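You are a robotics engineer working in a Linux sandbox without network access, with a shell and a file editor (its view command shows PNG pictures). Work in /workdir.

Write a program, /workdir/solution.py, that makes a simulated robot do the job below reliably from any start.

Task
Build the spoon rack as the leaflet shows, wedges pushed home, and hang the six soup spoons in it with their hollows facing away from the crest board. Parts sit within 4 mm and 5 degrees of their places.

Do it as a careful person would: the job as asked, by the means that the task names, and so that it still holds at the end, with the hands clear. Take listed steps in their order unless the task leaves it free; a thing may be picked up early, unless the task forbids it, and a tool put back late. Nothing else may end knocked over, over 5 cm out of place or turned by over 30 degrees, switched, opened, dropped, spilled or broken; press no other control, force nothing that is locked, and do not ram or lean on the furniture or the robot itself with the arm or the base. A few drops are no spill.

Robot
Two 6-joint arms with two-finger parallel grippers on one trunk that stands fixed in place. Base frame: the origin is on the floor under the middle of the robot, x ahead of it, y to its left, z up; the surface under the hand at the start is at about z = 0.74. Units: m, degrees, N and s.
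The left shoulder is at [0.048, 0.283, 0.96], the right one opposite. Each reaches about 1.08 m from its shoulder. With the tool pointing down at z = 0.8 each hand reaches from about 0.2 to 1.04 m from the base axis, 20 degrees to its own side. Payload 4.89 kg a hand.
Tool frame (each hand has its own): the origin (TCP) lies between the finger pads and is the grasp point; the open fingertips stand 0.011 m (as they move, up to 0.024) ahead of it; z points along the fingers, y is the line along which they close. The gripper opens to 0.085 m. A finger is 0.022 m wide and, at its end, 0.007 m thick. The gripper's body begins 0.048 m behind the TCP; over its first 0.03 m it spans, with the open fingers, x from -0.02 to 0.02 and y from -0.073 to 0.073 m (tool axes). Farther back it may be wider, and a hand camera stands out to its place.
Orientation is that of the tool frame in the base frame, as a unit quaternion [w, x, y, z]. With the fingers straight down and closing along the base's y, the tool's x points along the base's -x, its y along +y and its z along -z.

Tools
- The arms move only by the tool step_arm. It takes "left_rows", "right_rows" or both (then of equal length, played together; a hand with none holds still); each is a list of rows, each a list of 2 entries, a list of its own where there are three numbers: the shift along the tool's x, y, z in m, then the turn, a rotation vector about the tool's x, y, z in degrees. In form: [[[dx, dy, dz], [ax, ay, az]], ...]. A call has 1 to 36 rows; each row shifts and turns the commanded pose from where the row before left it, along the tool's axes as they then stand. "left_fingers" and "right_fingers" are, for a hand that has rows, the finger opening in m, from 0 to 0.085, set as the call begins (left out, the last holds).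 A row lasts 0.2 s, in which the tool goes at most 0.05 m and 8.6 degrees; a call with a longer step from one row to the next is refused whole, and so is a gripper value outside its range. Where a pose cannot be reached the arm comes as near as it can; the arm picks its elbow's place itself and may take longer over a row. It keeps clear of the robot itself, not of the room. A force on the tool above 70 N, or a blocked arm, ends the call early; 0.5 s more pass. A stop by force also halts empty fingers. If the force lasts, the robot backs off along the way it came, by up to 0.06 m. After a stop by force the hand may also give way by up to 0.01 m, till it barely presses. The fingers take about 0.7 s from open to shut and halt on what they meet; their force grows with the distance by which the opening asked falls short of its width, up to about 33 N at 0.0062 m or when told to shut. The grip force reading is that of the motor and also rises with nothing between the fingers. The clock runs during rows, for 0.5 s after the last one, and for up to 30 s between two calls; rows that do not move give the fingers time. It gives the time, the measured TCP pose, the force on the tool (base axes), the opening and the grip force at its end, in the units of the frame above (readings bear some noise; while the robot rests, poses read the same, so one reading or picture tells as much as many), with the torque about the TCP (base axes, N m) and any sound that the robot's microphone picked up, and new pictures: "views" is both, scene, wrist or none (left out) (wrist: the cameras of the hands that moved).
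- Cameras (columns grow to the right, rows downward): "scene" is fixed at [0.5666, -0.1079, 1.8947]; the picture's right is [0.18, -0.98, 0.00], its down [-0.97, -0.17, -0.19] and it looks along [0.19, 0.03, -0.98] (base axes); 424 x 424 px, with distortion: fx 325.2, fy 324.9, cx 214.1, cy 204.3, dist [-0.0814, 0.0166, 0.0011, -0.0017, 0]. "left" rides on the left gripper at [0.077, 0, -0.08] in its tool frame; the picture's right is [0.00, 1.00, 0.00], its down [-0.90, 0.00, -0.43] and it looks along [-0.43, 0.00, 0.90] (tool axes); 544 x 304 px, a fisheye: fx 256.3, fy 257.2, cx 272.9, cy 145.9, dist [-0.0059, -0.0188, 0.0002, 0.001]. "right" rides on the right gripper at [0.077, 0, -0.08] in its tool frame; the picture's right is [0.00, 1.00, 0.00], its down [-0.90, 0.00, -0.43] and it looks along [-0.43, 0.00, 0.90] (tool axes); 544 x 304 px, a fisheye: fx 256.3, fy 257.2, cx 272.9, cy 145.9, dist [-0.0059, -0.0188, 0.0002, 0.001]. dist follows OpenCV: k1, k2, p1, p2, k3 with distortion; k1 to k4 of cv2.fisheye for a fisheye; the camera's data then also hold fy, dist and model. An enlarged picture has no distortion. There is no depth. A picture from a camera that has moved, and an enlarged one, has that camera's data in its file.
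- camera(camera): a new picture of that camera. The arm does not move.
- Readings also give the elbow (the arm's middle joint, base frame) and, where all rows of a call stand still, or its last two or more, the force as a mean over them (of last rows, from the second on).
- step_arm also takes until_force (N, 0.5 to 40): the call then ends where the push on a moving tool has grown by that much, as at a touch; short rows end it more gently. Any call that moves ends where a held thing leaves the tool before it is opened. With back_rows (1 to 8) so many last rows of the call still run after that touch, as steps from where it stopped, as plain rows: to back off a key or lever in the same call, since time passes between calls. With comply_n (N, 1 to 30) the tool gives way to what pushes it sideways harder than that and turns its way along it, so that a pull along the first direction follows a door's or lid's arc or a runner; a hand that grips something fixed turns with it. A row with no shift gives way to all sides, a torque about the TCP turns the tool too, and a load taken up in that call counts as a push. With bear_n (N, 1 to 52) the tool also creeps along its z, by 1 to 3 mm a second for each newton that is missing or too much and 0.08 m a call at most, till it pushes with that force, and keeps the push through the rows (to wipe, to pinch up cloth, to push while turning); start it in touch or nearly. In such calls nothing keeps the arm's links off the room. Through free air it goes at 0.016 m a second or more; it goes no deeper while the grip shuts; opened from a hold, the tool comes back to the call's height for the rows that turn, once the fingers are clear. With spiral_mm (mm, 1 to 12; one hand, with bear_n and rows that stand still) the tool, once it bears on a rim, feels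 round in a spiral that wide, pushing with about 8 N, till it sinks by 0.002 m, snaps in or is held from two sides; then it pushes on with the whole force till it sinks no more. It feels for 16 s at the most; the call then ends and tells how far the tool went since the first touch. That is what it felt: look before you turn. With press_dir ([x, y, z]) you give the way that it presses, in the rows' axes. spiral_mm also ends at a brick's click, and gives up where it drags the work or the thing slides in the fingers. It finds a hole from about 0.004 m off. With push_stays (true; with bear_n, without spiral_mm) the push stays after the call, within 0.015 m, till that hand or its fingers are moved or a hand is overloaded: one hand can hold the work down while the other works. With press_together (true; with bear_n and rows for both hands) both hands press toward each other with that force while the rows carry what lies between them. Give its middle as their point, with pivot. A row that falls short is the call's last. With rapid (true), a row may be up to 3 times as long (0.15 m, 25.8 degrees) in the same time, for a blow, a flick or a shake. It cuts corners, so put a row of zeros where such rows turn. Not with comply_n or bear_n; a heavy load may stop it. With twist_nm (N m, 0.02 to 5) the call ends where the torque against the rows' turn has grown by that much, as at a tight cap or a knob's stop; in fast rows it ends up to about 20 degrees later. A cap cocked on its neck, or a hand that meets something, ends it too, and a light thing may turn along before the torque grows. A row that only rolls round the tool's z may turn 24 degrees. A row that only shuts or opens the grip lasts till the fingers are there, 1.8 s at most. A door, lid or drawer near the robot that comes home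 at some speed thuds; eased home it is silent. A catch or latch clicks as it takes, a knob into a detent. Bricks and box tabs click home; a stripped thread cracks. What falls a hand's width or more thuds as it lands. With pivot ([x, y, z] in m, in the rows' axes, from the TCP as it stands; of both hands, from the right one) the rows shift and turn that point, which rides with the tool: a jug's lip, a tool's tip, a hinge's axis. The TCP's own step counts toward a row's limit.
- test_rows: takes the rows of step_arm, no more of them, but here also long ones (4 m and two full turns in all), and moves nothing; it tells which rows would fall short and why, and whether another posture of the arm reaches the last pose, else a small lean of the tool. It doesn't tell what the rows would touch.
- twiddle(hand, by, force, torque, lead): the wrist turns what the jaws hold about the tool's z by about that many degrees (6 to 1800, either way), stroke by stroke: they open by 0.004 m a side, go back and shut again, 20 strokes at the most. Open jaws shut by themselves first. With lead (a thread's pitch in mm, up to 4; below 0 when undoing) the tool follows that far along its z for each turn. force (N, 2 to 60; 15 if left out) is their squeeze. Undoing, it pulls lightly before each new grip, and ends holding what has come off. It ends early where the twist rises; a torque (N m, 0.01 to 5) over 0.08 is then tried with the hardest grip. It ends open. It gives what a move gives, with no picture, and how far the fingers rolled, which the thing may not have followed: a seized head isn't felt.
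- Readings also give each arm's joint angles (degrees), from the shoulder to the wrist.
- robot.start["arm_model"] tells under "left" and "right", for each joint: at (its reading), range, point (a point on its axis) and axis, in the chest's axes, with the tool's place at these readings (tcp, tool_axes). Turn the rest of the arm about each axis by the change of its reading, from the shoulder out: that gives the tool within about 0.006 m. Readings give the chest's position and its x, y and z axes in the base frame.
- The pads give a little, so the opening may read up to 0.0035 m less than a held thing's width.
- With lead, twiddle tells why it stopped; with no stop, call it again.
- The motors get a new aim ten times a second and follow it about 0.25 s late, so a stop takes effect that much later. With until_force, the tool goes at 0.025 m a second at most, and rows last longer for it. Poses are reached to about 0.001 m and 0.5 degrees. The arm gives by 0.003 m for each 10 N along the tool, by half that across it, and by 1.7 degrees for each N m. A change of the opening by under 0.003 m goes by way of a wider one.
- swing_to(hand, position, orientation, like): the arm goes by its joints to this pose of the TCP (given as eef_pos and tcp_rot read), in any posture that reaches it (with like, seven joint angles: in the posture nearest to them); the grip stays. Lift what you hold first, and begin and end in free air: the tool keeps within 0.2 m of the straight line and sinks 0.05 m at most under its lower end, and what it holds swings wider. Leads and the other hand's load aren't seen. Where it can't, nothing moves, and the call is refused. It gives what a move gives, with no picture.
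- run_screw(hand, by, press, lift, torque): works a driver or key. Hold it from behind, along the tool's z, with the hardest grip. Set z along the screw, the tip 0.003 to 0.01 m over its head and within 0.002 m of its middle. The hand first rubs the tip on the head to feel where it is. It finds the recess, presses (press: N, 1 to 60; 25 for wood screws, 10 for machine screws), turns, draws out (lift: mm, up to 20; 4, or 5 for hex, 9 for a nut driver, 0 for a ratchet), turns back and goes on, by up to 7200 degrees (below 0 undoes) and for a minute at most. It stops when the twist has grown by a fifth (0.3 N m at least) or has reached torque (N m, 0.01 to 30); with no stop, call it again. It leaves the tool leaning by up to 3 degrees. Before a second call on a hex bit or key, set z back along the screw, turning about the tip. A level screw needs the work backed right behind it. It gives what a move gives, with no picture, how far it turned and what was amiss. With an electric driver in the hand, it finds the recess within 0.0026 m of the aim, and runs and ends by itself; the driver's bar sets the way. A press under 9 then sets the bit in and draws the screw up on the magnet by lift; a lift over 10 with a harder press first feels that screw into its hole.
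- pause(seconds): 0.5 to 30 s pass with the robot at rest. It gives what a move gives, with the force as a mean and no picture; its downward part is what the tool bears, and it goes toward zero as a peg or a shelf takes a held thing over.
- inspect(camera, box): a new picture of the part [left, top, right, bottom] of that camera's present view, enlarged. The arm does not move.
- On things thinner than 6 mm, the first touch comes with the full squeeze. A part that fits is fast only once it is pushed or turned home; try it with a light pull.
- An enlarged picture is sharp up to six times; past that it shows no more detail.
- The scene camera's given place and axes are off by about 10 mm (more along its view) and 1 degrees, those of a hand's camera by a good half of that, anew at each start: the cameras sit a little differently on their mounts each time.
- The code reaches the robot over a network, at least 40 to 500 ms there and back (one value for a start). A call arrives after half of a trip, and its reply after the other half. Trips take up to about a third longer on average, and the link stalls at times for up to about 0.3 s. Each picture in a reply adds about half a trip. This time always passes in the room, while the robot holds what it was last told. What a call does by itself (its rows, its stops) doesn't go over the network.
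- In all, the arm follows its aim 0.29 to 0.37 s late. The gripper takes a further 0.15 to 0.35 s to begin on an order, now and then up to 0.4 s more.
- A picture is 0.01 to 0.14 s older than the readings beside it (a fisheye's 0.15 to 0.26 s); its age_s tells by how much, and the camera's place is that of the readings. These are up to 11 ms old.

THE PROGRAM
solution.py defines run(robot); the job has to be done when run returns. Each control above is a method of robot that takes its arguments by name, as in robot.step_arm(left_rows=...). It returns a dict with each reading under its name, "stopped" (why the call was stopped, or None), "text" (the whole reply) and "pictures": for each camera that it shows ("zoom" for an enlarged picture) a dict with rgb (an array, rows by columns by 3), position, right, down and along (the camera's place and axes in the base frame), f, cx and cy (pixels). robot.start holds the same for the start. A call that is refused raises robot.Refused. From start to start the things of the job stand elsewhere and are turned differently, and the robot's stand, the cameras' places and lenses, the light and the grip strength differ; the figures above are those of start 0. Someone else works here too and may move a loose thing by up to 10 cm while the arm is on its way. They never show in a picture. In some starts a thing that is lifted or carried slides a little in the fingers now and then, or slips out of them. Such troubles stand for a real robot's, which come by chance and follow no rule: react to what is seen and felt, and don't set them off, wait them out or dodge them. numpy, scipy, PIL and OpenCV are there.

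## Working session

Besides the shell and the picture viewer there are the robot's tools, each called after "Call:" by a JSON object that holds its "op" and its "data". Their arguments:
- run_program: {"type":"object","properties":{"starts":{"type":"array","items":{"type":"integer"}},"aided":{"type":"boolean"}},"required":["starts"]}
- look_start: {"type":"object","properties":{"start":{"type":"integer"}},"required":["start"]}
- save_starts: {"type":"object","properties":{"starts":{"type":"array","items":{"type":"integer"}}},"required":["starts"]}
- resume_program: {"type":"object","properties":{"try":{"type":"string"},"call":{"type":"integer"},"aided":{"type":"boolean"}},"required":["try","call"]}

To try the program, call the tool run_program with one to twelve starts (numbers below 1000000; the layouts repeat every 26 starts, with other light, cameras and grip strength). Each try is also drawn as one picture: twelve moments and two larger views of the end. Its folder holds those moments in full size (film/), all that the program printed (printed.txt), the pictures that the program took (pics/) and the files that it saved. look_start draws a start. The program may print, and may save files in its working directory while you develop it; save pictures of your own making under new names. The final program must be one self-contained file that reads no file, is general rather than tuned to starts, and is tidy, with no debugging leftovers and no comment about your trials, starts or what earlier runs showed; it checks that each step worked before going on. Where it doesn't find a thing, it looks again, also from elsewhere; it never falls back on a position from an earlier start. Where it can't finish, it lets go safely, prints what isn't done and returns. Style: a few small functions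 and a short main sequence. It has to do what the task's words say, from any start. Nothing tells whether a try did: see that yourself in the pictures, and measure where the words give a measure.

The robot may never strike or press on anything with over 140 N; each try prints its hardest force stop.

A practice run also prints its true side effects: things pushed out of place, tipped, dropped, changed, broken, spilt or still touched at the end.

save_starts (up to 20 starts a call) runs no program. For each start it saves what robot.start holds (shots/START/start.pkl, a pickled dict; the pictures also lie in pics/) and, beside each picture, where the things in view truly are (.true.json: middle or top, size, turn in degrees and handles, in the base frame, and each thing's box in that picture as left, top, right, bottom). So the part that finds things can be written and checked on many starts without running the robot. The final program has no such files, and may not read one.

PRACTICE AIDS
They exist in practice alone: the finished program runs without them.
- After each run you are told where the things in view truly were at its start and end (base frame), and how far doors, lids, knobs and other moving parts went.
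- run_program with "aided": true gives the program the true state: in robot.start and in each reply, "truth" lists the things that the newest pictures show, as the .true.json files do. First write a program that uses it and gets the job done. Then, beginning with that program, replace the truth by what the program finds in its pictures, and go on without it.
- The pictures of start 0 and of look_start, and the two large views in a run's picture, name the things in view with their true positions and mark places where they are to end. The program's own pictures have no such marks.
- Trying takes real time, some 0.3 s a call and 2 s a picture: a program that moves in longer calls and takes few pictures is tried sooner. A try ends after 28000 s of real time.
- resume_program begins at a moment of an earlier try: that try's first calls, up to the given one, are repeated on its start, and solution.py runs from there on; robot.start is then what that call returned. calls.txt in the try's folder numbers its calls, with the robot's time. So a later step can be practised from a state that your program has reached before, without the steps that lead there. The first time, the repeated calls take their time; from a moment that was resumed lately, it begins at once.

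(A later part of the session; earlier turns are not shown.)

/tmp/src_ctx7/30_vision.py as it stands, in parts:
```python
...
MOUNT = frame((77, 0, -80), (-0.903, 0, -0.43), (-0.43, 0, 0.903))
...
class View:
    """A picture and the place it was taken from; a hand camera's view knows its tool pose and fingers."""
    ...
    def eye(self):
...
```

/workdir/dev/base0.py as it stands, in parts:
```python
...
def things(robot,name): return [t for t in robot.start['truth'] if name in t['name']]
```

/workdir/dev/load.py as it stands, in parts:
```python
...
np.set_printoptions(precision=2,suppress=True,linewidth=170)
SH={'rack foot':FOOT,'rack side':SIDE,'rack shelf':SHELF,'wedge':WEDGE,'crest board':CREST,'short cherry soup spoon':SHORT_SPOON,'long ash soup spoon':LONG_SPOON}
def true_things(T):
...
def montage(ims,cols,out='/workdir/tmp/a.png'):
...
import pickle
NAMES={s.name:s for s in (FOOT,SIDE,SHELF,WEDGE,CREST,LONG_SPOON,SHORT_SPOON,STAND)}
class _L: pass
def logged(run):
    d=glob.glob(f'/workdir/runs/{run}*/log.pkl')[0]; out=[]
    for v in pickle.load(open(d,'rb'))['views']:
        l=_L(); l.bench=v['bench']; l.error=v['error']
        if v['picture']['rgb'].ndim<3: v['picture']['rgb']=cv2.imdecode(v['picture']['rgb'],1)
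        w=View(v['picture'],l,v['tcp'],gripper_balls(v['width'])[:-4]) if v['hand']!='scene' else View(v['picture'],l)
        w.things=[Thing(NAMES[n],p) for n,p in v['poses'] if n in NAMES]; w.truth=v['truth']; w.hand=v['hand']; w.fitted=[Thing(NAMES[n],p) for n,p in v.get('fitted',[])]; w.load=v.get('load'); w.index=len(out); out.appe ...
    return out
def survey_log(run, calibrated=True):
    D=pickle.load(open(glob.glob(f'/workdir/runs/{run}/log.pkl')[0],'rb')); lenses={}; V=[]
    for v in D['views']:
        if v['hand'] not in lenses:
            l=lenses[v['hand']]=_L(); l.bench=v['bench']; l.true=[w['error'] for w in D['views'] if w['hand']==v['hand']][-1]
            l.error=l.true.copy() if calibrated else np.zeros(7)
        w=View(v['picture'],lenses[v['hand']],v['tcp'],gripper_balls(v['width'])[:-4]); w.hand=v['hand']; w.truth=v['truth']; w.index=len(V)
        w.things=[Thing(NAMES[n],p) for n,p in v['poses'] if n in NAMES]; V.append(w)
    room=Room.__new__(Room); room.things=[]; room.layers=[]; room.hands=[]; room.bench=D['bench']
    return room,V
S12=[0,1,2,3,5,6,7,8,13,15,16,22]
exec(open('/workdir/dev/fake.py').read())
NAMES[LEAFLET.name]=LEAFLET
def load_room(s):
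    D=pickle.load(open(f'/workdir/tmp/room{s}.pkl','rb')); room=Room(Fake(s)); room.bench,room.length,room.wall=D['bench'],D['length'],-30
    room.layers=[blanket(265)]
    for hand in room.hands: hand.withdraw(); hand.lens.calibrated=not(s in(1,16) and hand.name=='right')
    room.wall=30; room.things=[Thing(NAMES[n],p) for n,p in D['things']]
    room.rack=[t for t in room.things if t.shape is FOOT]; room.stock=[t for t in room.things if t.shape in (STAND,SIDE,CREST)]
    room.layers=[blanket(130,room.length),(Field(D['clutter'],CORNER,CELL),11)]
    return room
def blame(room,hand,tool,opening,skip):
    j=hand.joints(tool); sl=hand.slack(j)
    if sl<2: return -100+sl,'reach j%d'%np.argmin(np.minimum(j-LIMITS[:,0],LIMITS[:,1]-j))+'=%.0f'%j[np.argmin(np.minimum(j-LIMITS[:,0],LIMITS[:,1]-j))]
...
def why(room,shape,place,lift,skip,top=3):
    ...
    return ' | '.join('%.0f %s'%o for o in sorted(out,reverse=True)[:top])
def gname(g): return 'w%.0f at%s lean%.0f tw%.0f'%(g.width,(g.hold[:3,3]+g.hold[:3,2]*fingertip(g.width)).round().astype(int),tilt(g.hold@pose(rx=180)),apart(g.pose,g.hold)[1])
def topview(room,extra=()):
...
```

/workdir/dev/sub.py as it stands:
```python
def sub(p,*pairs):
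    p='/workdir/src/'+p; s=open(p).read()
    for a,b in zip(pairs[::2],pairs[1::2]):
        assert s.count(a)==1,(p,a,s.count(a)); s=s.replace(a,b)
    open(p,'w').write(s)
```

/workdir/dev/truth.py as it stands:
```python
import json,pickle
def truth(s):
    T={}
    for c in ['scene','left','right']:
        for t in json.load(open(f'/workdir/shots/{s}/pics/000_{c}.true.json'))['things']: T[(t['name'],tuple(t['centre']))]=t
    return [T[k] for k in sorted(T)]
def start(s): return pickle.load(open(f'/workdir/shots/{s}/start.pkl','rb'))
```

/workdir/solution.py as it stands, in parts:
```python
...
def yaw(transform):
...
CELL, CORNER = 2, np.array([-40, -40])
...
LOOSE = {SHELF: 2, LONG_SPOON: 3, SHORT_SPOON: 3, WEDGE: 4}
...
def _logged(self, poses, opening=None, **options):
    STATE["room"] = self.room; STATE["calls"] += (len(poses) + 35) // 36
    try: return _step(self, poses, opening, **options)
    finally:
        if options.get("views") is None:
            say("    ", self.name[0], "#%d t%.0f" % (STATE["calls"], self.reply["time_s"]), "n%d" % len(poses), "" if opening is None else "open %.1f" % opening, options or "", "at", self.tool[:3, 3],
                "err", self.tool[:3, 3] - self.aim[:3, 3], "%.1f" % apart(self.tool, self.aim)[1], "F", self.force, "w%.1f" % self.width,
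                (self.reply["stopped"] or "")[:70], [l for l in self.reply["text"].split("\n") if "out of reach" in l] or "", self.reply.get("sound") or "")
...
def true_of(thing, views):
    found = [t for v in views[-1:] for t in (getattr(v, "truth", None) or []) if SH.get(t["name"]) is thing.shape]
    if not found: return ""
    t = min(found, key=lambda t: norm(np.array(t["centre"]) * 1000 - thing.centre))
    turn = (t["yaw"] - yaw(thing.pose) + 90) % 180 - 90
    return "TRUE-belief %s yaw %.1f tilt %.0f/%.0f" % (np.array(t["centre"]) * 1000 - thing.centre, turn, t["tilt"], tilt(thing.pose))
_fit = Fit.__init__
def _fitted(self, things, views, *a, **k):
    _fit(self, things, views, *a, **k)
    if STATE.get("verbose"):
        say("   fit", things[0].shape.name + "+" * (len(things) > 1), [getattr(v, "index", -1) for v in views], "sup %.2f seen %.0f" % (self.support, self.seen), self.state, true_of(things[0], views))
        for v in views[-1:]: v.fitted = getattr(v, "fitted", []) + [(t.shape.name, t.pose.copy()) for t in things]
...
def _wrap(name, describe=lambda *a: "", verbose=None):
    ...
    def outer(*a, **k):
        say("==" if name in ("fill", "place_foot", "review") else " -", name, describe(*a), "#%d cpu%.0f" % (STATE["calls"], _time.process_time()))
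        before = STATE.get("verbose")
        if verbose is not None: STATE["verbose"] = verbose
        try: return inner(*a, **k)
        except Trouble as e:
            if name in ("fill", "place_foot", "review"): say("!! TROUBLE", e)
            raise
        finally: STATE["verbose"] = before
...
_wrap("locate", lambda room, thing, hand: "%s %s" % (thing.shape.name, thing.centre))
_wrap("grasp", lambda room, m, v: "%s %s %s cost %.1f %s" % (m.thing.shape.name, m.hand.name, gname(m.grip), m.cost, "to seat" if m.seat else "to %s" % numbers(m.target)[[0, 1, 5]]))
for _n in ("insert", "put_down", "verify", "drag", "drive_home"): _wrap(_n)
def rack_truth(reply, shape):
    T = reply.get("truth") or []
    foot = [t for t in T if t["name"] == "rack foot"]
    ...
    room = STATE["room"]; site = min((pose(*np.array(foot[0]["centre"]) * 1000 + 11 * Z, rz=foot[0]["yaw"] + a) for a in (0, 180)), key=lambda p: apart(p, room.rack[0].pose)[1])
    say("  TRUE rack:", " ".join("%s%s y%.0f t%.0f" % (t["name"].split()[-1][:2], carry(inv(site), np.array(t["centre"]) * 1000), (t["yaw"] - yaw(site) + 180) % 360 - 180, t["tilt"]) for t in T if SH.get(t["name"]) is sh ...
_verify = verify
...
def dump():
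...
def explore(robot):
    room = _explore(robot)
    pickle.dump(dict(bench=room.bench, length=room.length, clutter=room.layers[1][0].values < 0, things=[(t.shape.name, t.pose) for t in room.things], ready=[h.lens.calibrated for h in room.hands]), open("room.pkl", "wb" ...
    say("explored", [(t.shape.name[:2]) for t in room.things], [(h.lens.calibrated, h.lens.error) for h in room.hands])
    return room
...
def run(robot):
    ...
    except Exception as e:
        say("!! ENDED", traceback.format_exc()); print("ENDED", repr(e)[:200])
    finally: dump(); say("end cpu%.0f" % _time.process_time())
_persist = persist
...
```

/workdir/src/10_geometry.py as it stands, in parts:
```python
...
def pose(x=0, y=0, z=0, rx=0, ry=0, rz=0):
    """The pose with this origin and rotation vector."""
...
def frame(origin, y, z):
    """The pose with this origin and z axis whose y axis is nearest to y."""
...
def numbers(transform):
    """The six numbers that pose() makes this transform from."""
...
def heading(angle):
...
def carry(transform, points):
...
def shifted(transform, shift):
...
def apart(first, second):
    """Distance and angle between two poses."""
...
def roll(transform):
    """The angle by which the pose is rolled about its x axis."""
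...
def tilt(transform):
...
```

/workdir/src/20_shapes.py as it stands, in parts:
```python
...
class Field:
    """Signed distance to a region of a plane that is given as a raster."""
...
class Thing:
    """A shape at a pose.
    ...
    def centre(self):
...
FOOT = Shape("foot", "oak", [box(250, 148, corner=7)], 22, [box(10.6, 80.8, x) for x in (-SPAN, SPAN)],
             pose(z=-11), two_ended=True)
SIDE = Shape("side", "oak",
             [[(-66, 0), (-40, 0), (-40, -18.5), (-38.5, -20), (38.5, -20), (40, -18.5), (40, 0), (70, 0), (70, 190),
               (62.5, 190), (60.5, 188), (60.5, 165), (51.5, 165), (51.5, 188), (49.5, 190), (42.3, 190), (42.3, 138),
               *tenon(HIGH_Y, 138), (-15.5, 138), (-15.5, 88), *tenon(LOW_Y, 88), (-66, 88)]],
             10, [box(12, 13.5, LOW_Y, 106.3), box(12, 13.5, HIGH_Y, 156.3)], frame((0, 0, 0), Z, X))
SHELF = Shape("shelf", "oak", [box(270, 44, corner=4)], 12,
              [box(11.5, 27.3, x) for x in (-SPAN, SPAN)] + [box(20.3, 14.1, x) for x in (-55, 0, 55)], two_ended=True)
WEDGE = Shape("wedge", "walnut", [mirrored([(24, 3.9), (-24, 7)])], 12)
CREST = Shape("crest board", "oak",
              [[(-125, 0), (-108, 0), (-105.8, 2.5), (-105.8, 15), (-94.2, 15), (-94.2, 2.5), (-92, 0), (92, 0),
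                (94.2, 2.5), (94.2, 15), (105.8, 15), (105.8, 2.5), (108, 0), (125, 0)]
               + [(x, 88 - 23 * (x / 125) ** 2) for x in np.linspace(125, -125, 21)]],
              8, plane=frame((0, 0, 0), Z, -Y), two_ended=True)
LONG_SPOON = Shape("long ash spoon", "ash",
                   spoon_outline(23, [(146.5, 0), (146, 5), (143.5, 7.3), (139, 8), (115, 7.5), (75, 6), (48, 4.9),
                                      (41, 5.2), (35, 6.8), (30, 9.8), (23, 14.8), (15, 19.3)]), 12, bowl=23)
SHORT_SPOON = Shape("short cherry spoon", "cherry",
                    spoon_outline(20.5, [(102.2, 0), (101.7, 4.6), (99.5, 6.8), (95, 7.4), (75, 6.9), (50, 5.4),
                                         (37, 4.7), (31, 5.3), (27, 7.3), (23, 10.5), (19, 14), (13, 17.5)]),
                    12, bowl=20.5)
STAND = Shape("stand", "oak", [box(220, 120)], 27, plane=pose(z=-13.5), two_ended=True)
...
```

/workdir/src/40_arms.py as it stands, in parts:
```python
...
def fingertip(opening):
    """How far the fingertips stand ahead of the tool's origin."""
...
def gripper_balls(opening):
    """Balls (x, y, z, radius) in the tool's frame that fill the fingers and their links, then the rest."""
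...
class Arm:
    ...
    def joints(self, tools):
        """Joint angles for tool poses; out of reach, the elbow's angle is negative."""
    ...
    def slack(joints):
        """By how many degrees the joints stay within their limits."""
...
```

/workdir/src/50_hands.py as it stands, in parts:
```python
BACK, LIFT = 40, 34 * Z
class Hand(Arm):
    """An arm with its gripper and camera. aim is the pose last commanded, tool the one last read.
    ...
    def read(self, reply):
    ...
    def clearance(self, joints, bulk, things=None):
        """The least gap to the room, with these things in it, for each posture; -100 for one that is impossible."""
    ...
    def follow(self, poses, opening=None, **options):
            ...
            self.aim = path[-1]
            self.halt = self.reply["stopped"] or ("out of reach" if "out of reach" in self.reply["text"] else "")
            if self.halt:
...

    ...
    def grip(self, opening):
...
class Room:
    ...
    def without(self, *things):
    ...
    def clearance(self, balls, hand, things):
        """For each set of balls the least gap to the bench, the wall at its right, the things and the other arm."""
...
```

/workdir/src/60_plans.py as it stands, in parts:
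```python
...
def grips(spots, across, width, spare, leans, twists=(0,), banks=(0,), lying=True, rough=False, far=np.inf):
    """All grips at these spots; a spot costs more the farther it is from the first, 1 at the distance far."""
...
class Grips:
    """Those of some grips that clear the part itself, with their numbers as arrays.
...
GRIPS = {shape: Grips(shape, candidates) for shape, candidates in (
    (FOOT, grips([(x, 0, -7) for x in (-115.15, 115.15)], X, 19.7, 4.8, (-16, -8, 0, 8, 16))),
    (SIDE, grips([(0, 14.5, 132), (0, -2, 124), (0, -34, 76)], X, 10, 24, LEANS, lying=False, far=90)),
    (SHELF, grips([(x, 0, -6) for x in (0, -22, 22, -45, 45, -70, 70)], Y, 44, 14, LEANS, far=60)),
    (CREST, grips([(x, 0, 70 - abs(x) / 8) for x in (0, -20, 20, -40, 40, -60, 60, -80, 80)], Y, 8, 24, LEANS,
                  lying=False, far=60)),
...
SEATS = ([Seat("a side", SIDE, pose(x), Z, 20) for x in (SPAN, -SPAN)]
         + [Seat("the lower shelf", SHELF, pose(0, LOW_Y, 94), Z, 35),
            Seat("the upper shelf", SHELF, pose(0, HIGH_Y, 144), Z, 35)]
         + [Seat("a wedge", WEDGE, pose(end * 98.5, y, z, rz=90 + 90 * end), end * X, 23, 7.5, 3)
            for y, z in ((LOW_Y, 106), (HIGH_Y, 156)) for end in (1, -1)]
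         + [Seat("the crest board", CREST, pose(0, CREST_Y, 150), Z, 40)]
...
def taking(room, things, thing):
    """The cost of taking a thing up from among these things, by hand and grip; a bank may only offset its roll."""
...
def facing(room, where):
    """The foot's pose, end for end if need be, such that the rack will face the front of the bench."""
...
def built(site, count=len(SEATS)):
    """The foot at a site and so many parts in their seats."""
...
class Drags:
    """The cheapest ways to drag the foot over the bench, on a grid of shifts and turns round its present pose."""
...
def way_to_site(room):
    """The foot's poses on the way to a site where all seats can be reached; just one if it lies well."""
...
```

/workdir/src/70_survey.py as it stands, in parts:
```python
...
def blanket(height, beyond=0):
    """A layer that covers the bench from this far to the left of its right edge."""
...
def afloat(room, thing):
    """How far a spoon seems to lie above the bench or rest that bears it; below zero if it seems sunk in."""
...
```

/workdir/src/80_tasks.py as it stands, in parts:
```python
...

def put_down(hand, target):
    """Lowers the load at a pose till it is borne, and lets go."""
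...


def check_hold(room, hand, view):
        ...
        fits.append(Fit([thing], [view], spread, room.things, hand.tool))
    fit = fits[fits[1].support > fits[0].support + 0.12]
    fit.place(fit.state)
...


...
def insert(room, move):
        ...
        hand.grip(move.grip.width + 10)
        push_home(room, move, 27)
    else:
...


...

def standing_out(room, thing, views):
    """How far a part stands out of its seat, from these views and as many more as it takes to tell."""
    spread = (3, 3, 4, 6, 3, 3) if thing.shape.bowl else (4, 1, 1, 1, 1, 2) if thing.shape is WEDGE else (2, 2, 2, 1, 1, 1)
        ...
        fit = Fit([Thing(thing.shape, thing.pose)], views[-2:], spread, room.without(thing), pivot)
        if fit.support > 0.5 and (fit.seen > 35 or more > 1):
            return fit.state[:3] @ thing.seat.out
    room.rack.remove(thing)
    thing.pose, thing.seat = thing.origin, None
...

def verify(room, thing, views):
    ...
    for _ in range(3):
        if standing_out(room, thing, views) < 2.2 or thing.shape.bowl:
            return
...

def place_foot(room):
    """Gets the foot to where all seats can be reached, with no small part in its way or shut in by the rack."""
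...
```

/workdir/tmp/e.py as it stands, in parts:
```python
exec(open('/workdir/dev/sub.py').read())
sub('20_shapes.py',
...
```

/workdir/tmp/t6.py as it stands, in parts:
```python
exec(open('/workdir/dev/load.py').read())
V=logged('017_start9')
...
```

```bash
cd /workdir; cat > tmp/e1.py <<'E'
exec(open('/workdir/dev/sub.py').read())
sub('80_tasks.py','fit = fits[fits[1].support > fits[0].support + 0.12]','fit = fits[1] if fits[1].support > fits[0].support + 0.12 else fits[0]',
'''def standing_out(room, thing, views):
    """How far a part stands out of its seat, from these views and as many more as it takes to tell."""''',
'''def at_home(room, thing, views):
    """Whether a part is all the way in its seat, by these views and as many more as it takes to tell."""''',
'''        if fit.support > 0.5 and (fit.seen > 35 or more > 1):
            return fit.state[:3] @ thing.seat.out
''','''        home = thing.shape.bowl > 0 or fit.state[:3] @ thing.seat.out < 2.2
        if fit.support > 0.5 and (home and fit.seen > 35 or more > 1):
            return home
''',
'if standing_out(room, thing, views) < 2.2 or thing.shape.bowl:','if at_home(room, thing, views):')
E
python tmp/e1.py
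cat > dev/debug.py <<'E'
import pickle, time as _time, traceback
np.set_printoptions(precision=1, suppress=True, linewidth=220)
LOG, PK = open("log.txt", "w"), open("log.pkl", "wb")
STATE = dict(room=None, calls=0, views=0)
def say(*a): LOG.write(" ".join(str(x) for x in a) + "\n"); LOG.flush()
def keep(**d): pickle.dump(d, PK); PK.flush()
SH = {"rack foot": FOOT, "rack side": SIDE, "rack shelf": SHELF, "wedge": WEDGE, "crest board": CREST, "short cherry soup spoon": SHORT_SPOON, "long ash soup spoon": LONG_SPOON}
def sname(shape): return shape.name + ("%d" % shape.high[1] if shape in UNDERLAYS else "")
def gname(g): return 'w%.0f at%s lean%.0f tw%.0f bank%d cam%s' % (g.width, (g.hold[:3, 3] + g.hold[:3, 2] * fingertip(g.width)).round().astype(int), tilt(g.hold @ pose(rx=180)), abs(numbers(g.pose @ inv(g.hold))[5]), g.bank, g.hold[:2, 0].round())
_step = Hand.follow
def _logged(self, poses, opening=None, **options):
    STATE["room"] = self.room; STATE["calls"] += (len(poses) + 35) // 36
    try: return _step(self, poses, opening, **options)
    finally:
        if options.get("views") is None:
            say("    ", self.name[0], "#%d t%.0f" % (STATE["calls"], self.reply["time_s"]), "n%d" % len(poses), "" if opening is None else "open %.1f" % opening, options or "", "at", self.tool[:3, 3],
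                "err", self.tool[:3, 3] - self.aim[:3, 3], "%.1f" % apart(self.tool, self.aim)[1], "F", self.force, "w%.1f" % self.width,
                (self.reply["stopped"] or "")[:70], [l for l in self.reply["text"].split("\n") if "out of reach" in l] or "", self.reply.get("sound") or "")
Hand.follow = _logged
_view = Hand.view
def _viewed(self, picture):
    view = _view(self, picture)
    view.truth = self.reply.get("truth"); view.index = STATE["views"]; STATE["views"] += 1
    keep(picture=dict(picture, rgb=cv2.imencode(".png", picture["rgb"])[1]), tcp=view.tool[:3, 3], hand=self.name, width=self.width, bench=self.lens.bench, error=self.lens.error, truth=view.truth,
         poses=[(sname(t.shape), t.pose) for t in self.room.things], load=self.load and self.room.things.index(self.load), frame=self.room.bench, length=self.room.length)
    return view
Hand.view = _viewed
def true_of(thing, views):
    found = [t for v in views[-1:] for t in (getattr(v, "truth", None) or []) if SH.get(t["name"]) is thing.shape]
    if not found: return ""
    t = min(found, key=lambda t: norm(np.array(t["centre"]) * 1000 - thing.centre))
    turn = (t["yaw"] - yaw(thing.pose) + 90) % 180 - 90
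    return "TRUE-belief %s yaw %.1f tilt %.0f/%.0f" % (np.array(t["centre"]) * 1000 - thing.centre, turn, t["tilt"], tilt(thing.pose))
_fit = Fit.__init__
def _fitted(self, things, views, *a, **k):
    _fit(self, things, views, *a, **k)
    if STATE.get("verbose"):
        t = things[0]
        say("   fit", t.shape.name + "+" * (len(things) > 1), [getattr(v, "index", -1) for v in views], "sup %.2f seen %.0f" % (self.support, self.seen), self.state, true_of(t, views),
            "roll %.0f afloat %.1f" % (roll(t.pose), afloat(STATE["room"], t)) if t.shape.bowl and tilt(t.pose) < 70 else "")
        keep(index=getattr(views[-1], "index", -1), fitted=[(sname(t.shape), t.pose) for t in things])
Fit.__init__ = _fitted
def _wrap(name, describe=lambda *a: "", verbose=None):
    inner = globals()[name]
    def outer(*a, **k):
        say("==" if name in ("fill", "place_foot", "review", "build") else " -", name, describe(*a), "#%d cpu%.0f" % (STATE["calls"], _time.process_time()))
        before = STATE.get("verbose")
        if verbose is not None: STATE["verbose"] = verbose
        try: return inner(*a, **k)
        except Trouble as e:
            if name in ("build", "place_foot", "review"): say("!! TROUBLE", e)
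            raise
        finally:
            STATE["verbose"] = before
            if name == "review": save_room(a[0], "room_review%d.pkl" % STATE["calls"]); say("  found", " ".join("%s%s" % (t.shape.name[:2], t.centre.round().astype(int)) for t in a[0].things if t.shape in LOOSE and not t.seat))
    globals()[name] = outer
_wrap("fill", lambda room, seat: "%d %s" % (SEATS.index(seat), seat.name), True)
_wrap("place_foot", verbose=True); _wrap("build", verbose=True); _wrap("review", verbose=False)
_wrap("locate", lambda room, thing, hand: "%s %s" % (thing.shape.name, thing.centre))
_wrap("grasp", lambda room, m, v: "%s %s %s cost %.1f %s" % (m.thing.shape.name, m.hand.name, gname(m.grip), m.cost, "to seat" if m.seat else "to %s" % numbers(m.target)[[0, 1, 5]]))
_wrap("verify", lambda room, t, v: t.shape.name); _wrap("peck", lambda room, m, a, b: "%s %s" % (a, b))
for _n in ("insert", "put_down", "drag", "push_home", "finish"): _wrap(_n)
def rack_truth(views, shape):
    T = views and views[-1].truth or []
    foot = [t for t in T if t["name"] == "rack foot"]
    if not foot: return
    room = STATE["room"]; site = min((pose(*np.array(foot[0]["centre"]) * 1000 + 11 * Z, rz=foot[0]["yaw"] + a) for a in (0, 180)), key=lambda p: apart(p, room.rack[0].pose)[1])
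    say("  TRUE rack:", " ".join("%s%s y%.0f t%.0f" % (t["name"].split()[-1][:2], carry(inv(site), np.array(t["centre"]) * 1000), (t["yaw"] - yaw(site) + 180) % 360 - 180, t["tilt"]) for t in T if SH.get(t["name"]) is shape and t["centre"][2] > 0.8 and abs(carry(inv(site), np.array(t["centre"]) * 1000)[0]) < 150))
_verify = verify
def verify(room, thing, views):
    try: return _verify(room, thing, views)
    finally: rack_truth(views, thing.shape)
def save_room(room, name):
    pickle.dump(dict(bench=room.bench, length=room.length, clutter=room.layers[1][0].values < 0, things=[(sname(t.shape), t.pose) for t in room.things], seats=[SEATS.index(t.seat) if t.seat else None for t in room.things], ready=[h.lens.calibrated for h in room.hands]), open(name, "wb"))
_explore = explore
def explore(room, pictures):
    _explore(room, pictures); save_room(room, "room.pkl")
    say("explored", [(t.shape.name[:2]) for t in room.things], [(h.lens.calibrated, h.lens.error) for h in room.hands])
_run = run
def run(robot):
    try: _run(robot)
    except Exception as e:
        say("!! ENDED", traceback.format_exc()); print("ENDED", repr(e)[:200])
    finally: say("end cpu%.0f" % _time.process_time())
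E
python - <<'E'
s=open('/workdir/dev/load.py').read()
a=s.index('NAMES={'); b=s.index('def survey_log')
s=s[:a]+'''NAMES={s.name:s for s in (FOOT,SIDE,SHELF,WEDGE,CREST,LONG_SPOON,SHORT_SPOON,STAND)}
NAMES.update({s.name+"%d"%s.high[1]:s for s in UNDERLAYS})
class _L: pass
def records(run):
    f=open(glob.glob(f'/workdir/runs/{run}/log.pkl')[0],'rb'); R=[]
    while True:
        try: R.append(pickle.load(f))
        except Exception: break
    if 'views' in R[0]: return R[0]['views']
    V=[r for r in R if 'picture' in r]
    for r in R:
        if 'index' in r: V[r['index']].setdefault('fitted',[]).extend(r['fitted'])
    return V
class logged:
    def __init__(self,run): self.R=records(run); self.C={}
    def __len__(self): return len(self.R)
    def __getitem__(self,i):
        if isinstance(i,slice): return [self[k] for k in range(len(self.R))[i]]
        if i not in self.C:
            v=self.R[i]; l=_L(); l.bench=v['bench']; l.error=v['error']; p=dict(v['picture'])
            if p['rgb'].ndim<3: p['rgb']=cv2.imdecode(p['rgb'],1)
            w=View(p,l,v['tcp'],gripper_balls(v['width'])[:-4]) if v['hand']!='scene' else View(p,l)
            w.things=[Thing(NAMES[n],p) for n,p in v['poses'] if n in NAMES]; w.truth=v['truth']; w.hand=v['hand']; w.fitted=[Thing(NAMES[n],p) for n,p in v.get('fitted',[])]; w.load=v.get('load'); w.index=i; w.frame=v.get('frame'); self.C[i]=w
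        return self.C[i]
'''+s[b:]
s=s.replace("def load_room(s):\n    D=pickle.load(open(f'/workdir/tmp/room{s}.pkl','rb'))","def load_room(s,path=None):\n    D=pickle.load(open(path or f'/workdir/tmp/room{s}.pkl','rb'))")
s=s.replace("    room.layers=[blanket(130,room.length),(Field(D['clutter'],CORNER,CELL),11)]\n","    room.layers=[blanket(130,room.length),(Field(D['clutter'],CORNER,CELL),11)]\n    for t,k in zip(room.things,D.get('seats',[])):\n        if k is not None: t.seat=SEATS[k]; room.rack.append(t)\n")
s=s.replace("def gname(g): return 'w%.0f at%s lean%.0f tw%.0f'%(g.width,(g.hold[:3,3]+g.hold[:3,2]*fingertip(g.width)).round().astype(int),tilt(g.hold@pose(rx=180)),apart(g.pose,g.hold)[1])","def gname(g): return 'w%.0f at%s lean%.0f tw%.0f b%d'%(g.width,(g.hold[:3,3]+g.hold[:3,2]*fingertip(g.width)).round().astype(int),tilt(g.hold@pose(rx=180)),abs(numbers(g.pose@inv(g.hold))[5]),g.bank)")
open('/workdir/dev/load.py','w').write(s)
E
cat > tmp/d1.py <<'E'
# dry run of the whole plan with perfect perception on a kinematic fake robot
exec(open('/workdir/dev/load.py').read())
class Fit:
    def __init__(s,*a,**k): s.support=1; s.seen=100; s.motion=np.eye(4); s.state=np.zeros(6)
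    def place(s,x): pass
def best_fit(room,things,views,starts,spread,borne=False):
    things[0].pose=starts[0]
    return Fit()
def review(room,offset=0): pass
Hand.view=lambda self,p: type('V',(),dict(eye=carry(self.tool,MOUNT[:3,3]),tool=self.tool))
_grasp=grasp
def grasp(room,move,views):
    g=move.hand.grip; move.hand.grip=lambda o: g(o or move.grip.width)
    print('   %s %s %s %.1f %s'%(move.thing.shape.name[:7],move.hand.name[0],gname(move.grip),move.cost,'seat' if move.seat else 'to %s'%numbers(move.target)[[0,1,5]].round()),flush=True) if VERB else OUT.append('%s%s%.0f%s'%(move.thing.shape.name[:2],move.hand.name[0].upper(),move.cost,'' if move.seat else '>'))
    _grasp(room,move,views); del move.hand.grip
_fill=fill
def fill(room,seat):
    try: _fill(room,seat)
    except Trouble as e:
        OUT.append('[%s]'%e)
        for h in room.hands: h.load=None
        if any(t.seat is seat for t in room.rack): return
        for t in room.things:
            if t.shape is seat.shape and not t.seat: t.pose=room.rack[0].pose@seat.pose; t.seat=seat; room.rack.append(t); break
def persist(room,step,*a):
    try: step(room,*a)
    except Trouble as e: OUT.append('[%s]'%e)
VERB=sys.argv[1]=='v'
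for s in map(int,sys.argv[2:]):
    room=load_room(s); OUT=[]; t0=time.time(); explore=lambda *a: None; Room0=Room; Room=lambda r: room
    run(room.hands[0].robot); Room=Room0; print(s,'sim%.0f cpu%.0f'%(room.hands[0].robot.state['time_s'],time.time()-t0),' '.join(OUT),flush=True)
E
export OMP_NUM_THREADS=1 OPENBLAS_NUM_THREADS=1; time python -c "
exec(open('/workdir/dev/load.py').read())
print({s.name:len(g.each) for s,g in GRIPS.items()})"; (timeout 500 python tmp/d1.py q 4 3 > tmp/o1.txt 2>&1 &  timeout 500 python tmp/d1.py q 17 1 > tmp/o2.txt 2>&1; wait); cat tmp/o1.txt tmp/o2.txt
```

```text
{'foot': 8, 'side': 48, 'shelf': 158, 'crest board': 198, 'wedge': 294, 'long ash spoon': 1878, 'short cherry spoon': 1257}
not in the rack: a short spoon
4 sim800 cpu49 siL0 siL0 shL0 shR0 weR1 weL1 weR3 weL0 crL1 loR0 loR1 loR4> loL1 shR0 shR5> shL2 [a short spoon was not found]
the rack is built and the spoons hang in it
3 sim893 cpu64 shR28> siL0 siL0 shL0 shR0 weR1 weL1 weR0 [no grip brings the wedge nearer to its place] crL1 loR3> loL0 loR1 loR8> loL1 shR0 shL2 shR9> shL2
the rack is built and the spoons hang in it
17 sim906 cpu89 foL0> siL0 siL0 shL0 shL0 weL3> weR1 weL1 weL2> weR0 weL0 crL0 loR0 loR1 loR1 shR2 shR5> shL2 shR7> shL2
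the rack is built and the spoons hang in it
1 sim774 cpu55 siL0 siL0 shL0 shL0 weL1 weL1 weL0 weL2 crL0 loL0 loL1 loL3> loL1 shL0 shL2 shL4> shL2
real	0m7.681s
user	0m7.434s
sys	0m0.389s
```

```bash
cd /workdir; export OMP_NUM_THREADS=1 OPENBLAS_NUM_THREADS=1; cat > tmp/w1.py <<'E'
exec(open('/workdir/dev/load.py').read())
ims=[]
for s in range(24):
    room=load_room(s)
    out=[]
    for t in room.things:
        if t.shape is WEDGE:
            c=taking(room,room.things,t).min()
            if c>3.5:
                out.append('%s yaw%.0f c%.1f'%(t.centre.round(),yaw(t.pose),c))
                if c>20: out.append(why(room,WEDGE,t.pose,LIFT,[t],6)); ims.append(topview(room))
    tw=[t for t in true_things(truth(s)) if t.shape is WEDGE]
    print(s,sum(t.shape is WEDGE for t in room.things),len(tw),out,[t.centre.round() for t in tw if min(norm(t.centre-o.centre) for o in room.things if o.shape is WEDGE)>8])
montage(ims,2)
E
python tmp/w1.py
```

```text
0 4 4 [] []
1 4 4 [] []
2 4 4 [] []
3 4 4 ['[1066.   82.  746.] yaw-111 cinf', '-50 l w48 at[0 7 3] lean48 tw20 b0 k2 side2 ball14(r46) sl9 | -50 l w48 at[0 7 3] lean48 tw20 b0 k2 side2 ball14(r46) sl9 | -55 l w48 at[ 0 10  5] lean60 tw20 b0 k1 side2 ball18(r46) sl24 | -55 l w48 at[ 0 10  5] lean60 tw20 b0 k1 side2 ball18(r46) sl14 | -55 l w48 at[ 0 10  5] lean60 tw20 b0 k2 side3 ball13(r46) sl12 | -55 l w48 at[0 7 3] lean48 tw20 b0 k1 side3 ball13(r46) sl26'] []
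4 4 4 [] []
5 4 4 [] []
6 4 4 [] []
7 4 4 ['[1065.   82.  746.] yaw-126 cinf', '-50 l w10 at[5 0 3] lean48 tw50 b0 k2 side3 ball12(r46) sl9 | -50 l w10 at[5 0 3] lean48 tw50 b0 k2 side3 ball12(r46) sl5 | -52 l w10 at[2 0 5] lean60 tw50 b0 k2 side3 ball12(r46) sl2 | -52 l w10 at[2 0 5] lean60 tw50 b0 k2 side3 ball12(r46) sl12 | -54 l w48 at[0 7 3] lean48 tw0 b0 k2 side3 ball66(r50) sl12 | -54 l w48 at[0 7 3] lean48 tw0 b0 k2 side3 ball66(r50) sl12'] []
8 3 4 [] [array([667., 115., 746.])]
9 4 4 [] []
10 4 4 [] []
11 4 4 [] []
12 4 4 [] []
13 4 4 [] []
14 4 4 [] []
15 3 4 [] [array([667., 138., 746.])]
16 4 4 [] []
17 4 4 [] []
18 4 4 [] []
19 4 4 ['[999. 192. 746.] yaw-95 c3.5'] []
20 4 4 [] []
21 4 4 [] []
22 4 4 [] []
23 4 4 [] []
```

View /workdir/tmp/a.png

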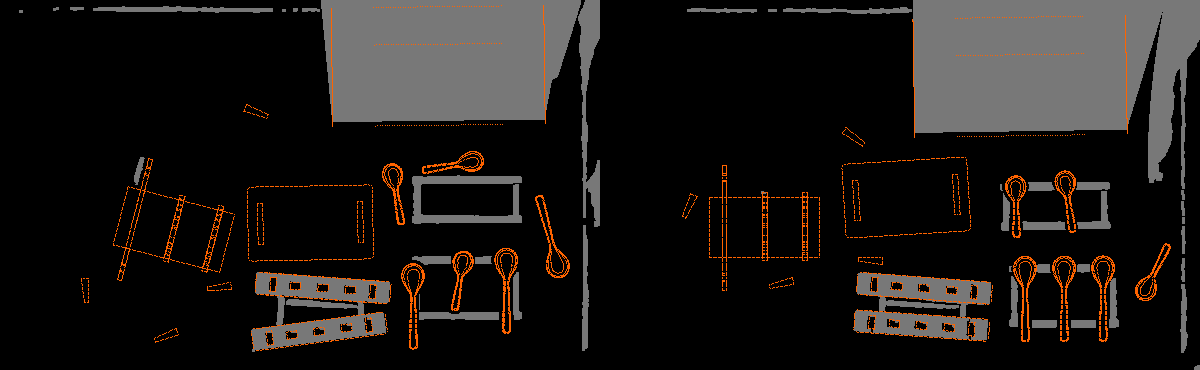

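```bash
cd /workdir; export OMP_NUM_THREADS=1 OPENBLAS_NUM_THREADS=1; cat > tmp/w2.py <<'E'
exec(open('/workdir/dev/load.py').read())
for s in (3,7):
    room=load_room(s); t=max((t for t in room.things if t.shape is WEDGE),key=lambda t:t.centre[0])
    sides=[x for x in room.things if x.shape is SIDE]; crest=[x for x in room.things if x.shape is CREST]; foot=room.rack[0]
    way=way_to_site(room); site=facing(room,way[-1]); print(s,'foot',numbers(foot.pose).round(),'site',numbers(site).round(), 'sides',[x.centre.round() for x in sides])
    base=room.without(foot,*sides)
    for name,th in [('none',base),('near side in stand',base+sides[:1]),('far side in stand',base+sides[1:]),('right side built',base+built(site,1)),('left side built',base+built(site,2)[2:]),('all built',base+built(site,4))]:
        room.things=th
        c=taking(room,th,t); print('  ',name,c.min(1), why(room,WEDGE,t.pose,LIFT,[t],2))
    room.things=base
    for h in room.hands:
        j=h.joints(t.pose@GRIPS[WEDGE].poses); sl=h.slack(j); i=sl.argmax(); print(h.name,sl.max(),j[i],gname(GRIPS[WEDGE].each[i]))
E
python tmp/w2.py
```

```text
3 foot [844. -26. 762.   0.  -0.  91.] site [844. -26. 762.   0.   0. -89.] sides [array([833., 247., 852.]), array([813., 169., 852.])]
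   none [4.9 inf] 4 l w48 at[0 7 3] lean48 tw20 b0 k0 bench ball69(r25) sl4 | -23 l w48 at[0 7 3] lean48 tw20 b0 k0 crest board1 ball12(r46) sl5
   near side in stand [inf inf] -46 l w48 at[0 7 3] lean48 tw0 b0 k1 side15 ball13(r46) sl30 | -50 l w48 at[0 7 3] lean48 tw20 b0 k2 side15 ball14(r46) sl9
   far side in stand [inf inf] -23 l w48 at[0 7 3] lean48 tw20 b0 k0 crest board1 ball12(r46) sl5 | -23 l w48 at[0 7 3] lean48 tw20 b0 k0 crest board1 ball12(r46) sl5
   right side built [6.18  inf] -10 l w48 at[0 7 3] lean48 tw20 b0 k0 foot15 ball69(r25) sl4 | -23 l w48 at[0 7 3] lean48 tw20 b0 k0 crest board1 ball12(r46) sl5
   left side built [inf inf] -23 l w48 at[0 7 3] lean48 tw20 b0 k0 crest board1 ball12(r46) sl5 | -23 l w48 at[0 7 3] lean48 tw20 b0 k0 crest board1 ball12(r46) sl5
   all built [inf inf] -23 l w48 at[0 7 3] lean48 tw20 b0 k0 crest board1 ball12(r46) sl5 | -23 l w48 at[0 7 3] lean48 tw20 b0 k0 crest board1 ball12(r46) sl5
left 16.194202111022456 [  8.76  90.28  24.19 173.96  79.32  -6.16] w48 at[ 0 10  5] lean60 tw0 b0
right -18.222701933804473 [  19.31  105.93  -10.22  155.72   90.38 -179.89] w10 at[2 0 5] lean60 tw50 b0
7 foot [945. -23. 762.   0.   0.  93.] site [897. -23. 762.  -0.   0. -83.] sides [array([886., 260., 852.]), array([887., 180., 852.])]
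   none [ 8. inf] 5 l w10 at[5 0 3] lean48 tw50 b0 k0 bench ball43(r0) sl5 | 5 l w10 at[5 0 3] lean48 tw50 b0 k0 bench ball24(r0) sl5
   near side in stand [inf inf] -20 l w10 at[5 0 3] lean48 tw50 b0 k2 side15 ball11(r46) sl9 | -20 l w10 at[5 0 3] lean48 tw50 b0 k2 side15 ball11(r46) sl5
   far side in stand [inf inf] -46 l w48 at[ 0 10  5] lean60 tw20 b0 k2 side15 ball14(r46) sl20 | -48 l w48 at[0 7 3] lean48 tw20 b0 k0 side15 ball14(r46) sl14
   right side built [8.01  inf] 5 l w10 at[5 0 3] lean48 tw50 b0 k0 bench ball43(r0) sl5 | -11 l w48 at[0 7 3] lean48 tw20 b0 k0 foot15 ball69(r25) sl14
   left side built [inf inf] -23 l w48 at[0 7 3] lean48 tw0 b0 k0 crest board1 ball11(r46) sl9 | -23 l w48 at[0 7 3] lean48 tw0 b0 k0 crest board1 ball11(r46) sl9
   all built [inf inf] -23 l w48 at[0 7 3] lean48 tw0 b0 k0 crest board1 ball11(r46) sl9 | -23 l w48 at[0 7 3] lean48 tw0 b0 k0 crest board1 ball11(r46) sl9
left 16.116285953439238 [  9.95  90.29  24.12 174.25  84.31  -3.24] w48 at[ 0 10  5] lean60 tw20 b0
right -16.724284610804226 [ 17.08 105.21  -8.72 155.96  80.15 174.19] w10 at[2 0 5] lean60 tw25 b0
```

```bash
cd /workdir; export OMP_NUM_THREADS=1 OPENBLAS_NUM_THREADS=1; cat > tmp/w3.py <<'E'
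exec(open('/workdir/dev/load.py').read())
for s in (3,7):
    room=load_room(s); t=max((t for t in room.things if t.shape is WEDGE),key=lambda t:t.centre[0])
    sides=[x for x in room.things if x.shape is SIDE]; foot=room.rack[0]
    way=way_to_site(room); site=facing(room,way[-1])
    base=room.without(foot,t,*sides,*[x for x in room.things if x.shape is SHELF])
    for name,th in [('start',room.without(t)),('all built',base+built(site,4))]:
        P=[];D=[]
        for x in (-18,0,18):
          for lean in range(0,81,5):
            for az in range(-180,180,5):
                for spin in (0,90,180,270):
                    z=heading(az)*np.sin(np.radians(lean))-Z*np.cos(np.radians(lean)); T=frame((0,0,0),heading(az+90),z)@pose(rz=spin)
                    low=(11 if spin%180==0 else 7); e=T[:3,0] if spin%180==0 else T[:3,1]; e=e*-np.sign(e[2]+1e-9)
                    T[:3,3]=carry(t.pose,(x,0,6))-z*fingertip(0)-e*low*(lean>0); P.append(T); D.append((x,lean,az,spin))
        P=np.array(P); D=np.array(D)
        for h in room.hands:
            j=h.joints(P); ok=h.slack(j)>2
            if not ok.any(): print(s,name,h.name,'none'); continue
            g=h.clearance(j[ok],gripper_balls(0),th); o=np.argsort(-g)[:4]; print(s,name,h.name,ok.sum(),(g>3).sum(),[(D[ok][i].tolist(),round(g[i],1),round(h.slack(j[ok][i]))) for i in o])
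E
python tmp/w3.py
```

```text
3 start left 762 0 [([-18, 50, -25, 90], np.float64(-33.0), 18), ([-18, 50, -25, 270], np.float64(-33.0), 18), ([18, 60, 0, 0], np.float64(-33.1), 12), ([-18, 50, -25, 0], np.float64(-33.4), 17)]
3 start right none
3 all built left 762 12 [([0, 40, -30, 270], np.float64(12.0), 4), ([0, 40, -30, 90], np.float64(12.0), 4), ([-18, 40, -25, 90], np.float64(12.0), 4), ([-18, 40, -25, 270], np.float64(12.0), 4)]
3 all built right none
7 start left 767 0 [([0, 65, 0, 0], np.float64(-29.4), 12), ([18, 65, -15, 270], np.float64(-31.0), 19), ([18, 65, -15, 90], np.float64(-31.0), 19), ([0, 65, 0, 270], np.float64(-31.9), 12)]
7 start right none
7 all built left 767 3 [([18, 45, -45, 180], np.float64(6.8), 7), ([0, 45, -40, 180], np.float64(4.7), 5), ([18, 45, -40, 180], np.float64(3.8), 11), ([0, 45, -40, 0], np.float64(2.9), 5)]
7 all built right none
```

```bash
cd /workdir; export OMP_NUM_THREADS=1 OPENBLAS_NUM_THREADS=1; cat > tmp/w4.py <<'E'
exec(open('/workdir/dev/load.py').read())
for s in (3,7):
    room=load_room(s); t=max((t for t in room.things if t.shape is WEDGE),key=lambda t:t.centre[0])
    sides=[x for x in room.things if x.shape is SIDE]; foot=room.rack[0]
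    way=way_to_site(room); site=facing(room,way[-1])
    base=room.without(foot,t,*sides,*[x for x in room.things if x.shape is SHELF or x.shape.bowl])
    for fine in (0,1):
      if fine: GRIPS[WEDGE]=Grips(WEDGE,grips([(-12,0,-6)],Y,13,12,range(-64,65,8),range(-56,57,8),rough=True)+grips([(12,0,-6)],Y,10,12,range(-64,65,8),range(-56,57,8),rough=True)+grips([(0,0,-6)],X,48,14,range(-64,65,4),range(-40,41,8),rough=True))
      else: G0=GRIPS[WEDGE]
      print(s,'fine',fine)
      for dx in (0,-30,-60,-100):
        print(dx,[round(float(taking(room,base+built(shifted(site,(dx,dy,0)),4),t).min()),1) for dy in (20,0,-20,-40,-60,-80)])
    GRIPS[WEDGE]=G0
    d=Drags(room); ok=np.isfinite(d.costs); print('reachable dx',np.arange(-168,90,8)[ok.any((1,2))][[0,-1]],'dy',np.arange(-200,201,10)[ok.any((0,2))][[0,-1]])
E
python tmp/w4.py
```

```text
3 fine 0
0 [inf, inf, inf, inf, inf, 5.7]
-30 [inf, inf, inf, inf, inf, 4.9]
-60 [inf, inf, inf, inf, inf, 4.9]
-100 [inf, inf, inf, inf, 5.5, 4.9]
3 fine 1
0 [inf, 5.6, 4.5, 3.4, 3.0, 3.0]
-30 [inf, 5.6, 4.5, 3.0, 3.0, 3.0]
-60 [inf, 5.6, 4.5, 3.0, 3.0, 3.0]
-100 [5.6, 4.5, 3.3, 3.0, 3.0, 3.0]
reachable dx [-24  88] dy [-120  100]
7 fine 0
0 [inf, inf, inf, inf, inf, inf]
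-30 [inf, inf, inf, inf, inf, inf]
-60 [inf, inf, inf, inf, inf, inf]
-100 [inf, inf, inf, inf, inf, inf]
7 fine 1
0 [inf, inf, inf, 6.0, 5.0, 3.2]
-30 [inf, 5.6, 5.2, 4.8, 3.2, 3.2]
-60 [inf, 5.4, 5.1, 4.2, 3.2, 3.2]
-100 [inf, 5.2, 4.8, 3.2, 3.2, 3.2]
reachable dx [-72  88] dy [-100  160]
```

```bash
cd /workdir; export OMP_NUM_THREADS=1 OPENBLAS_NUM_THREADS=1; cat > tmp/w4.py <<'E'
exec(open('/workdir/dev/load.py').read())
L=[*range(-56,-35,4),*range(36,57,4)]
GRIPS[WEDGE]=Grips(WEDGE,[g for x,w in ((-12,13),(12,10)) for g in grips([(x,0,-6)],Y,w,12,L,range(-64,65,8),rough=True)]+grips([(0,0,-6)],X,48,14,L,range(-24,25,8),rough=True))
for s in (3,7):
    room=load_room(s); t=max((t for t in room.things if t.shape is WEDGE),key=lambda t:t.centre[0])
    sides=[x for x in room.things if x.shape is SIDE]; foot=room.rack[0]
    way=way_to_site(room); site=facing(room,way[-1])
    base=room.without(foot,t,*sides,*[x for x in room.things if x.shape is SHELF or x.shape.bowl]); print(s,numbers(t.pose))
    for dx in (0,-30,-60):
        o=[]
        for dy in (0,-20,-40,-60,-80):
            c=taking(room,base+built(shifted(site,(dx,dy,0)),4),t).min(0); g=GRIPS[WEDGE].each[c.argmin()]; o.append('%.1f %s'%(c.min(),gname(g) if c.min()<99 else ''))
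        print(dx,' | '.join(o))
E
python tmp/w4.py
```

```text
3 [1065.74   82.26  745.99   -0.02   -0.1  -111.07]
0 5.6 w48 at[0 5 2] lean40 tw8 b0 | 4.5 w48 at[0 5 2] lean40 tw0 b0 | 3.4 w48 at[0 6 3] lean44 tw8 b0 | 3.0 w48 at[0 6 3] lean44 tw8 b0 | 3.0 w48 at[0 6 3] lean44 tw8 b0
-30 5.6 w48 at[0 5 2] lean40 tw8 b0 | 4.5 w48 at[0 5 2] lean40 tw0 b0 | 3.0 w48 at[0 6 3] lean44 tw8 b0 | 3.0 w48 at[0 6 3] lean44 tw8 b0 | 3.0 w48 at[0 6 3] lean44 tw8 b0
-60 5.6 w48 at[0 5 2] lean40 tw8 b0 | 4.5 w48 at[0 5 2] lean40 tw0 b0 | 3.0 w48 at[0 6 3] lean44 tw8 b0 | 3.0 w48 at[0 6 3] lean44 tw8 b0 | 3.0 w48 at[0 6 3] lean44 tw8 b0
7 [1065.32   82.2   746.48   -0.03   -0.05 -126.5 ]
0 inf  | inf  | inf  | 5.8 w48 at[0 5 2] lean40 tw8 b0 | 3.4 w48 at[0 7 3] lean48 tw24 b0
-30 inf  | inf  | inf  | 5.2 w48 at[0 5 2] lean40 tw8 b0 | 3.2 w48 at[0 7 3] lean48 tw24 b0
-60 inf  | inf  | 5.4 w48 at[0 5 2] lean40 tw8 b0 | 4.8 w48 at[0 5 2] lean40 tw16 b0 | 3.2 w48 at[0 7 3] lean48 tw24 b0
```

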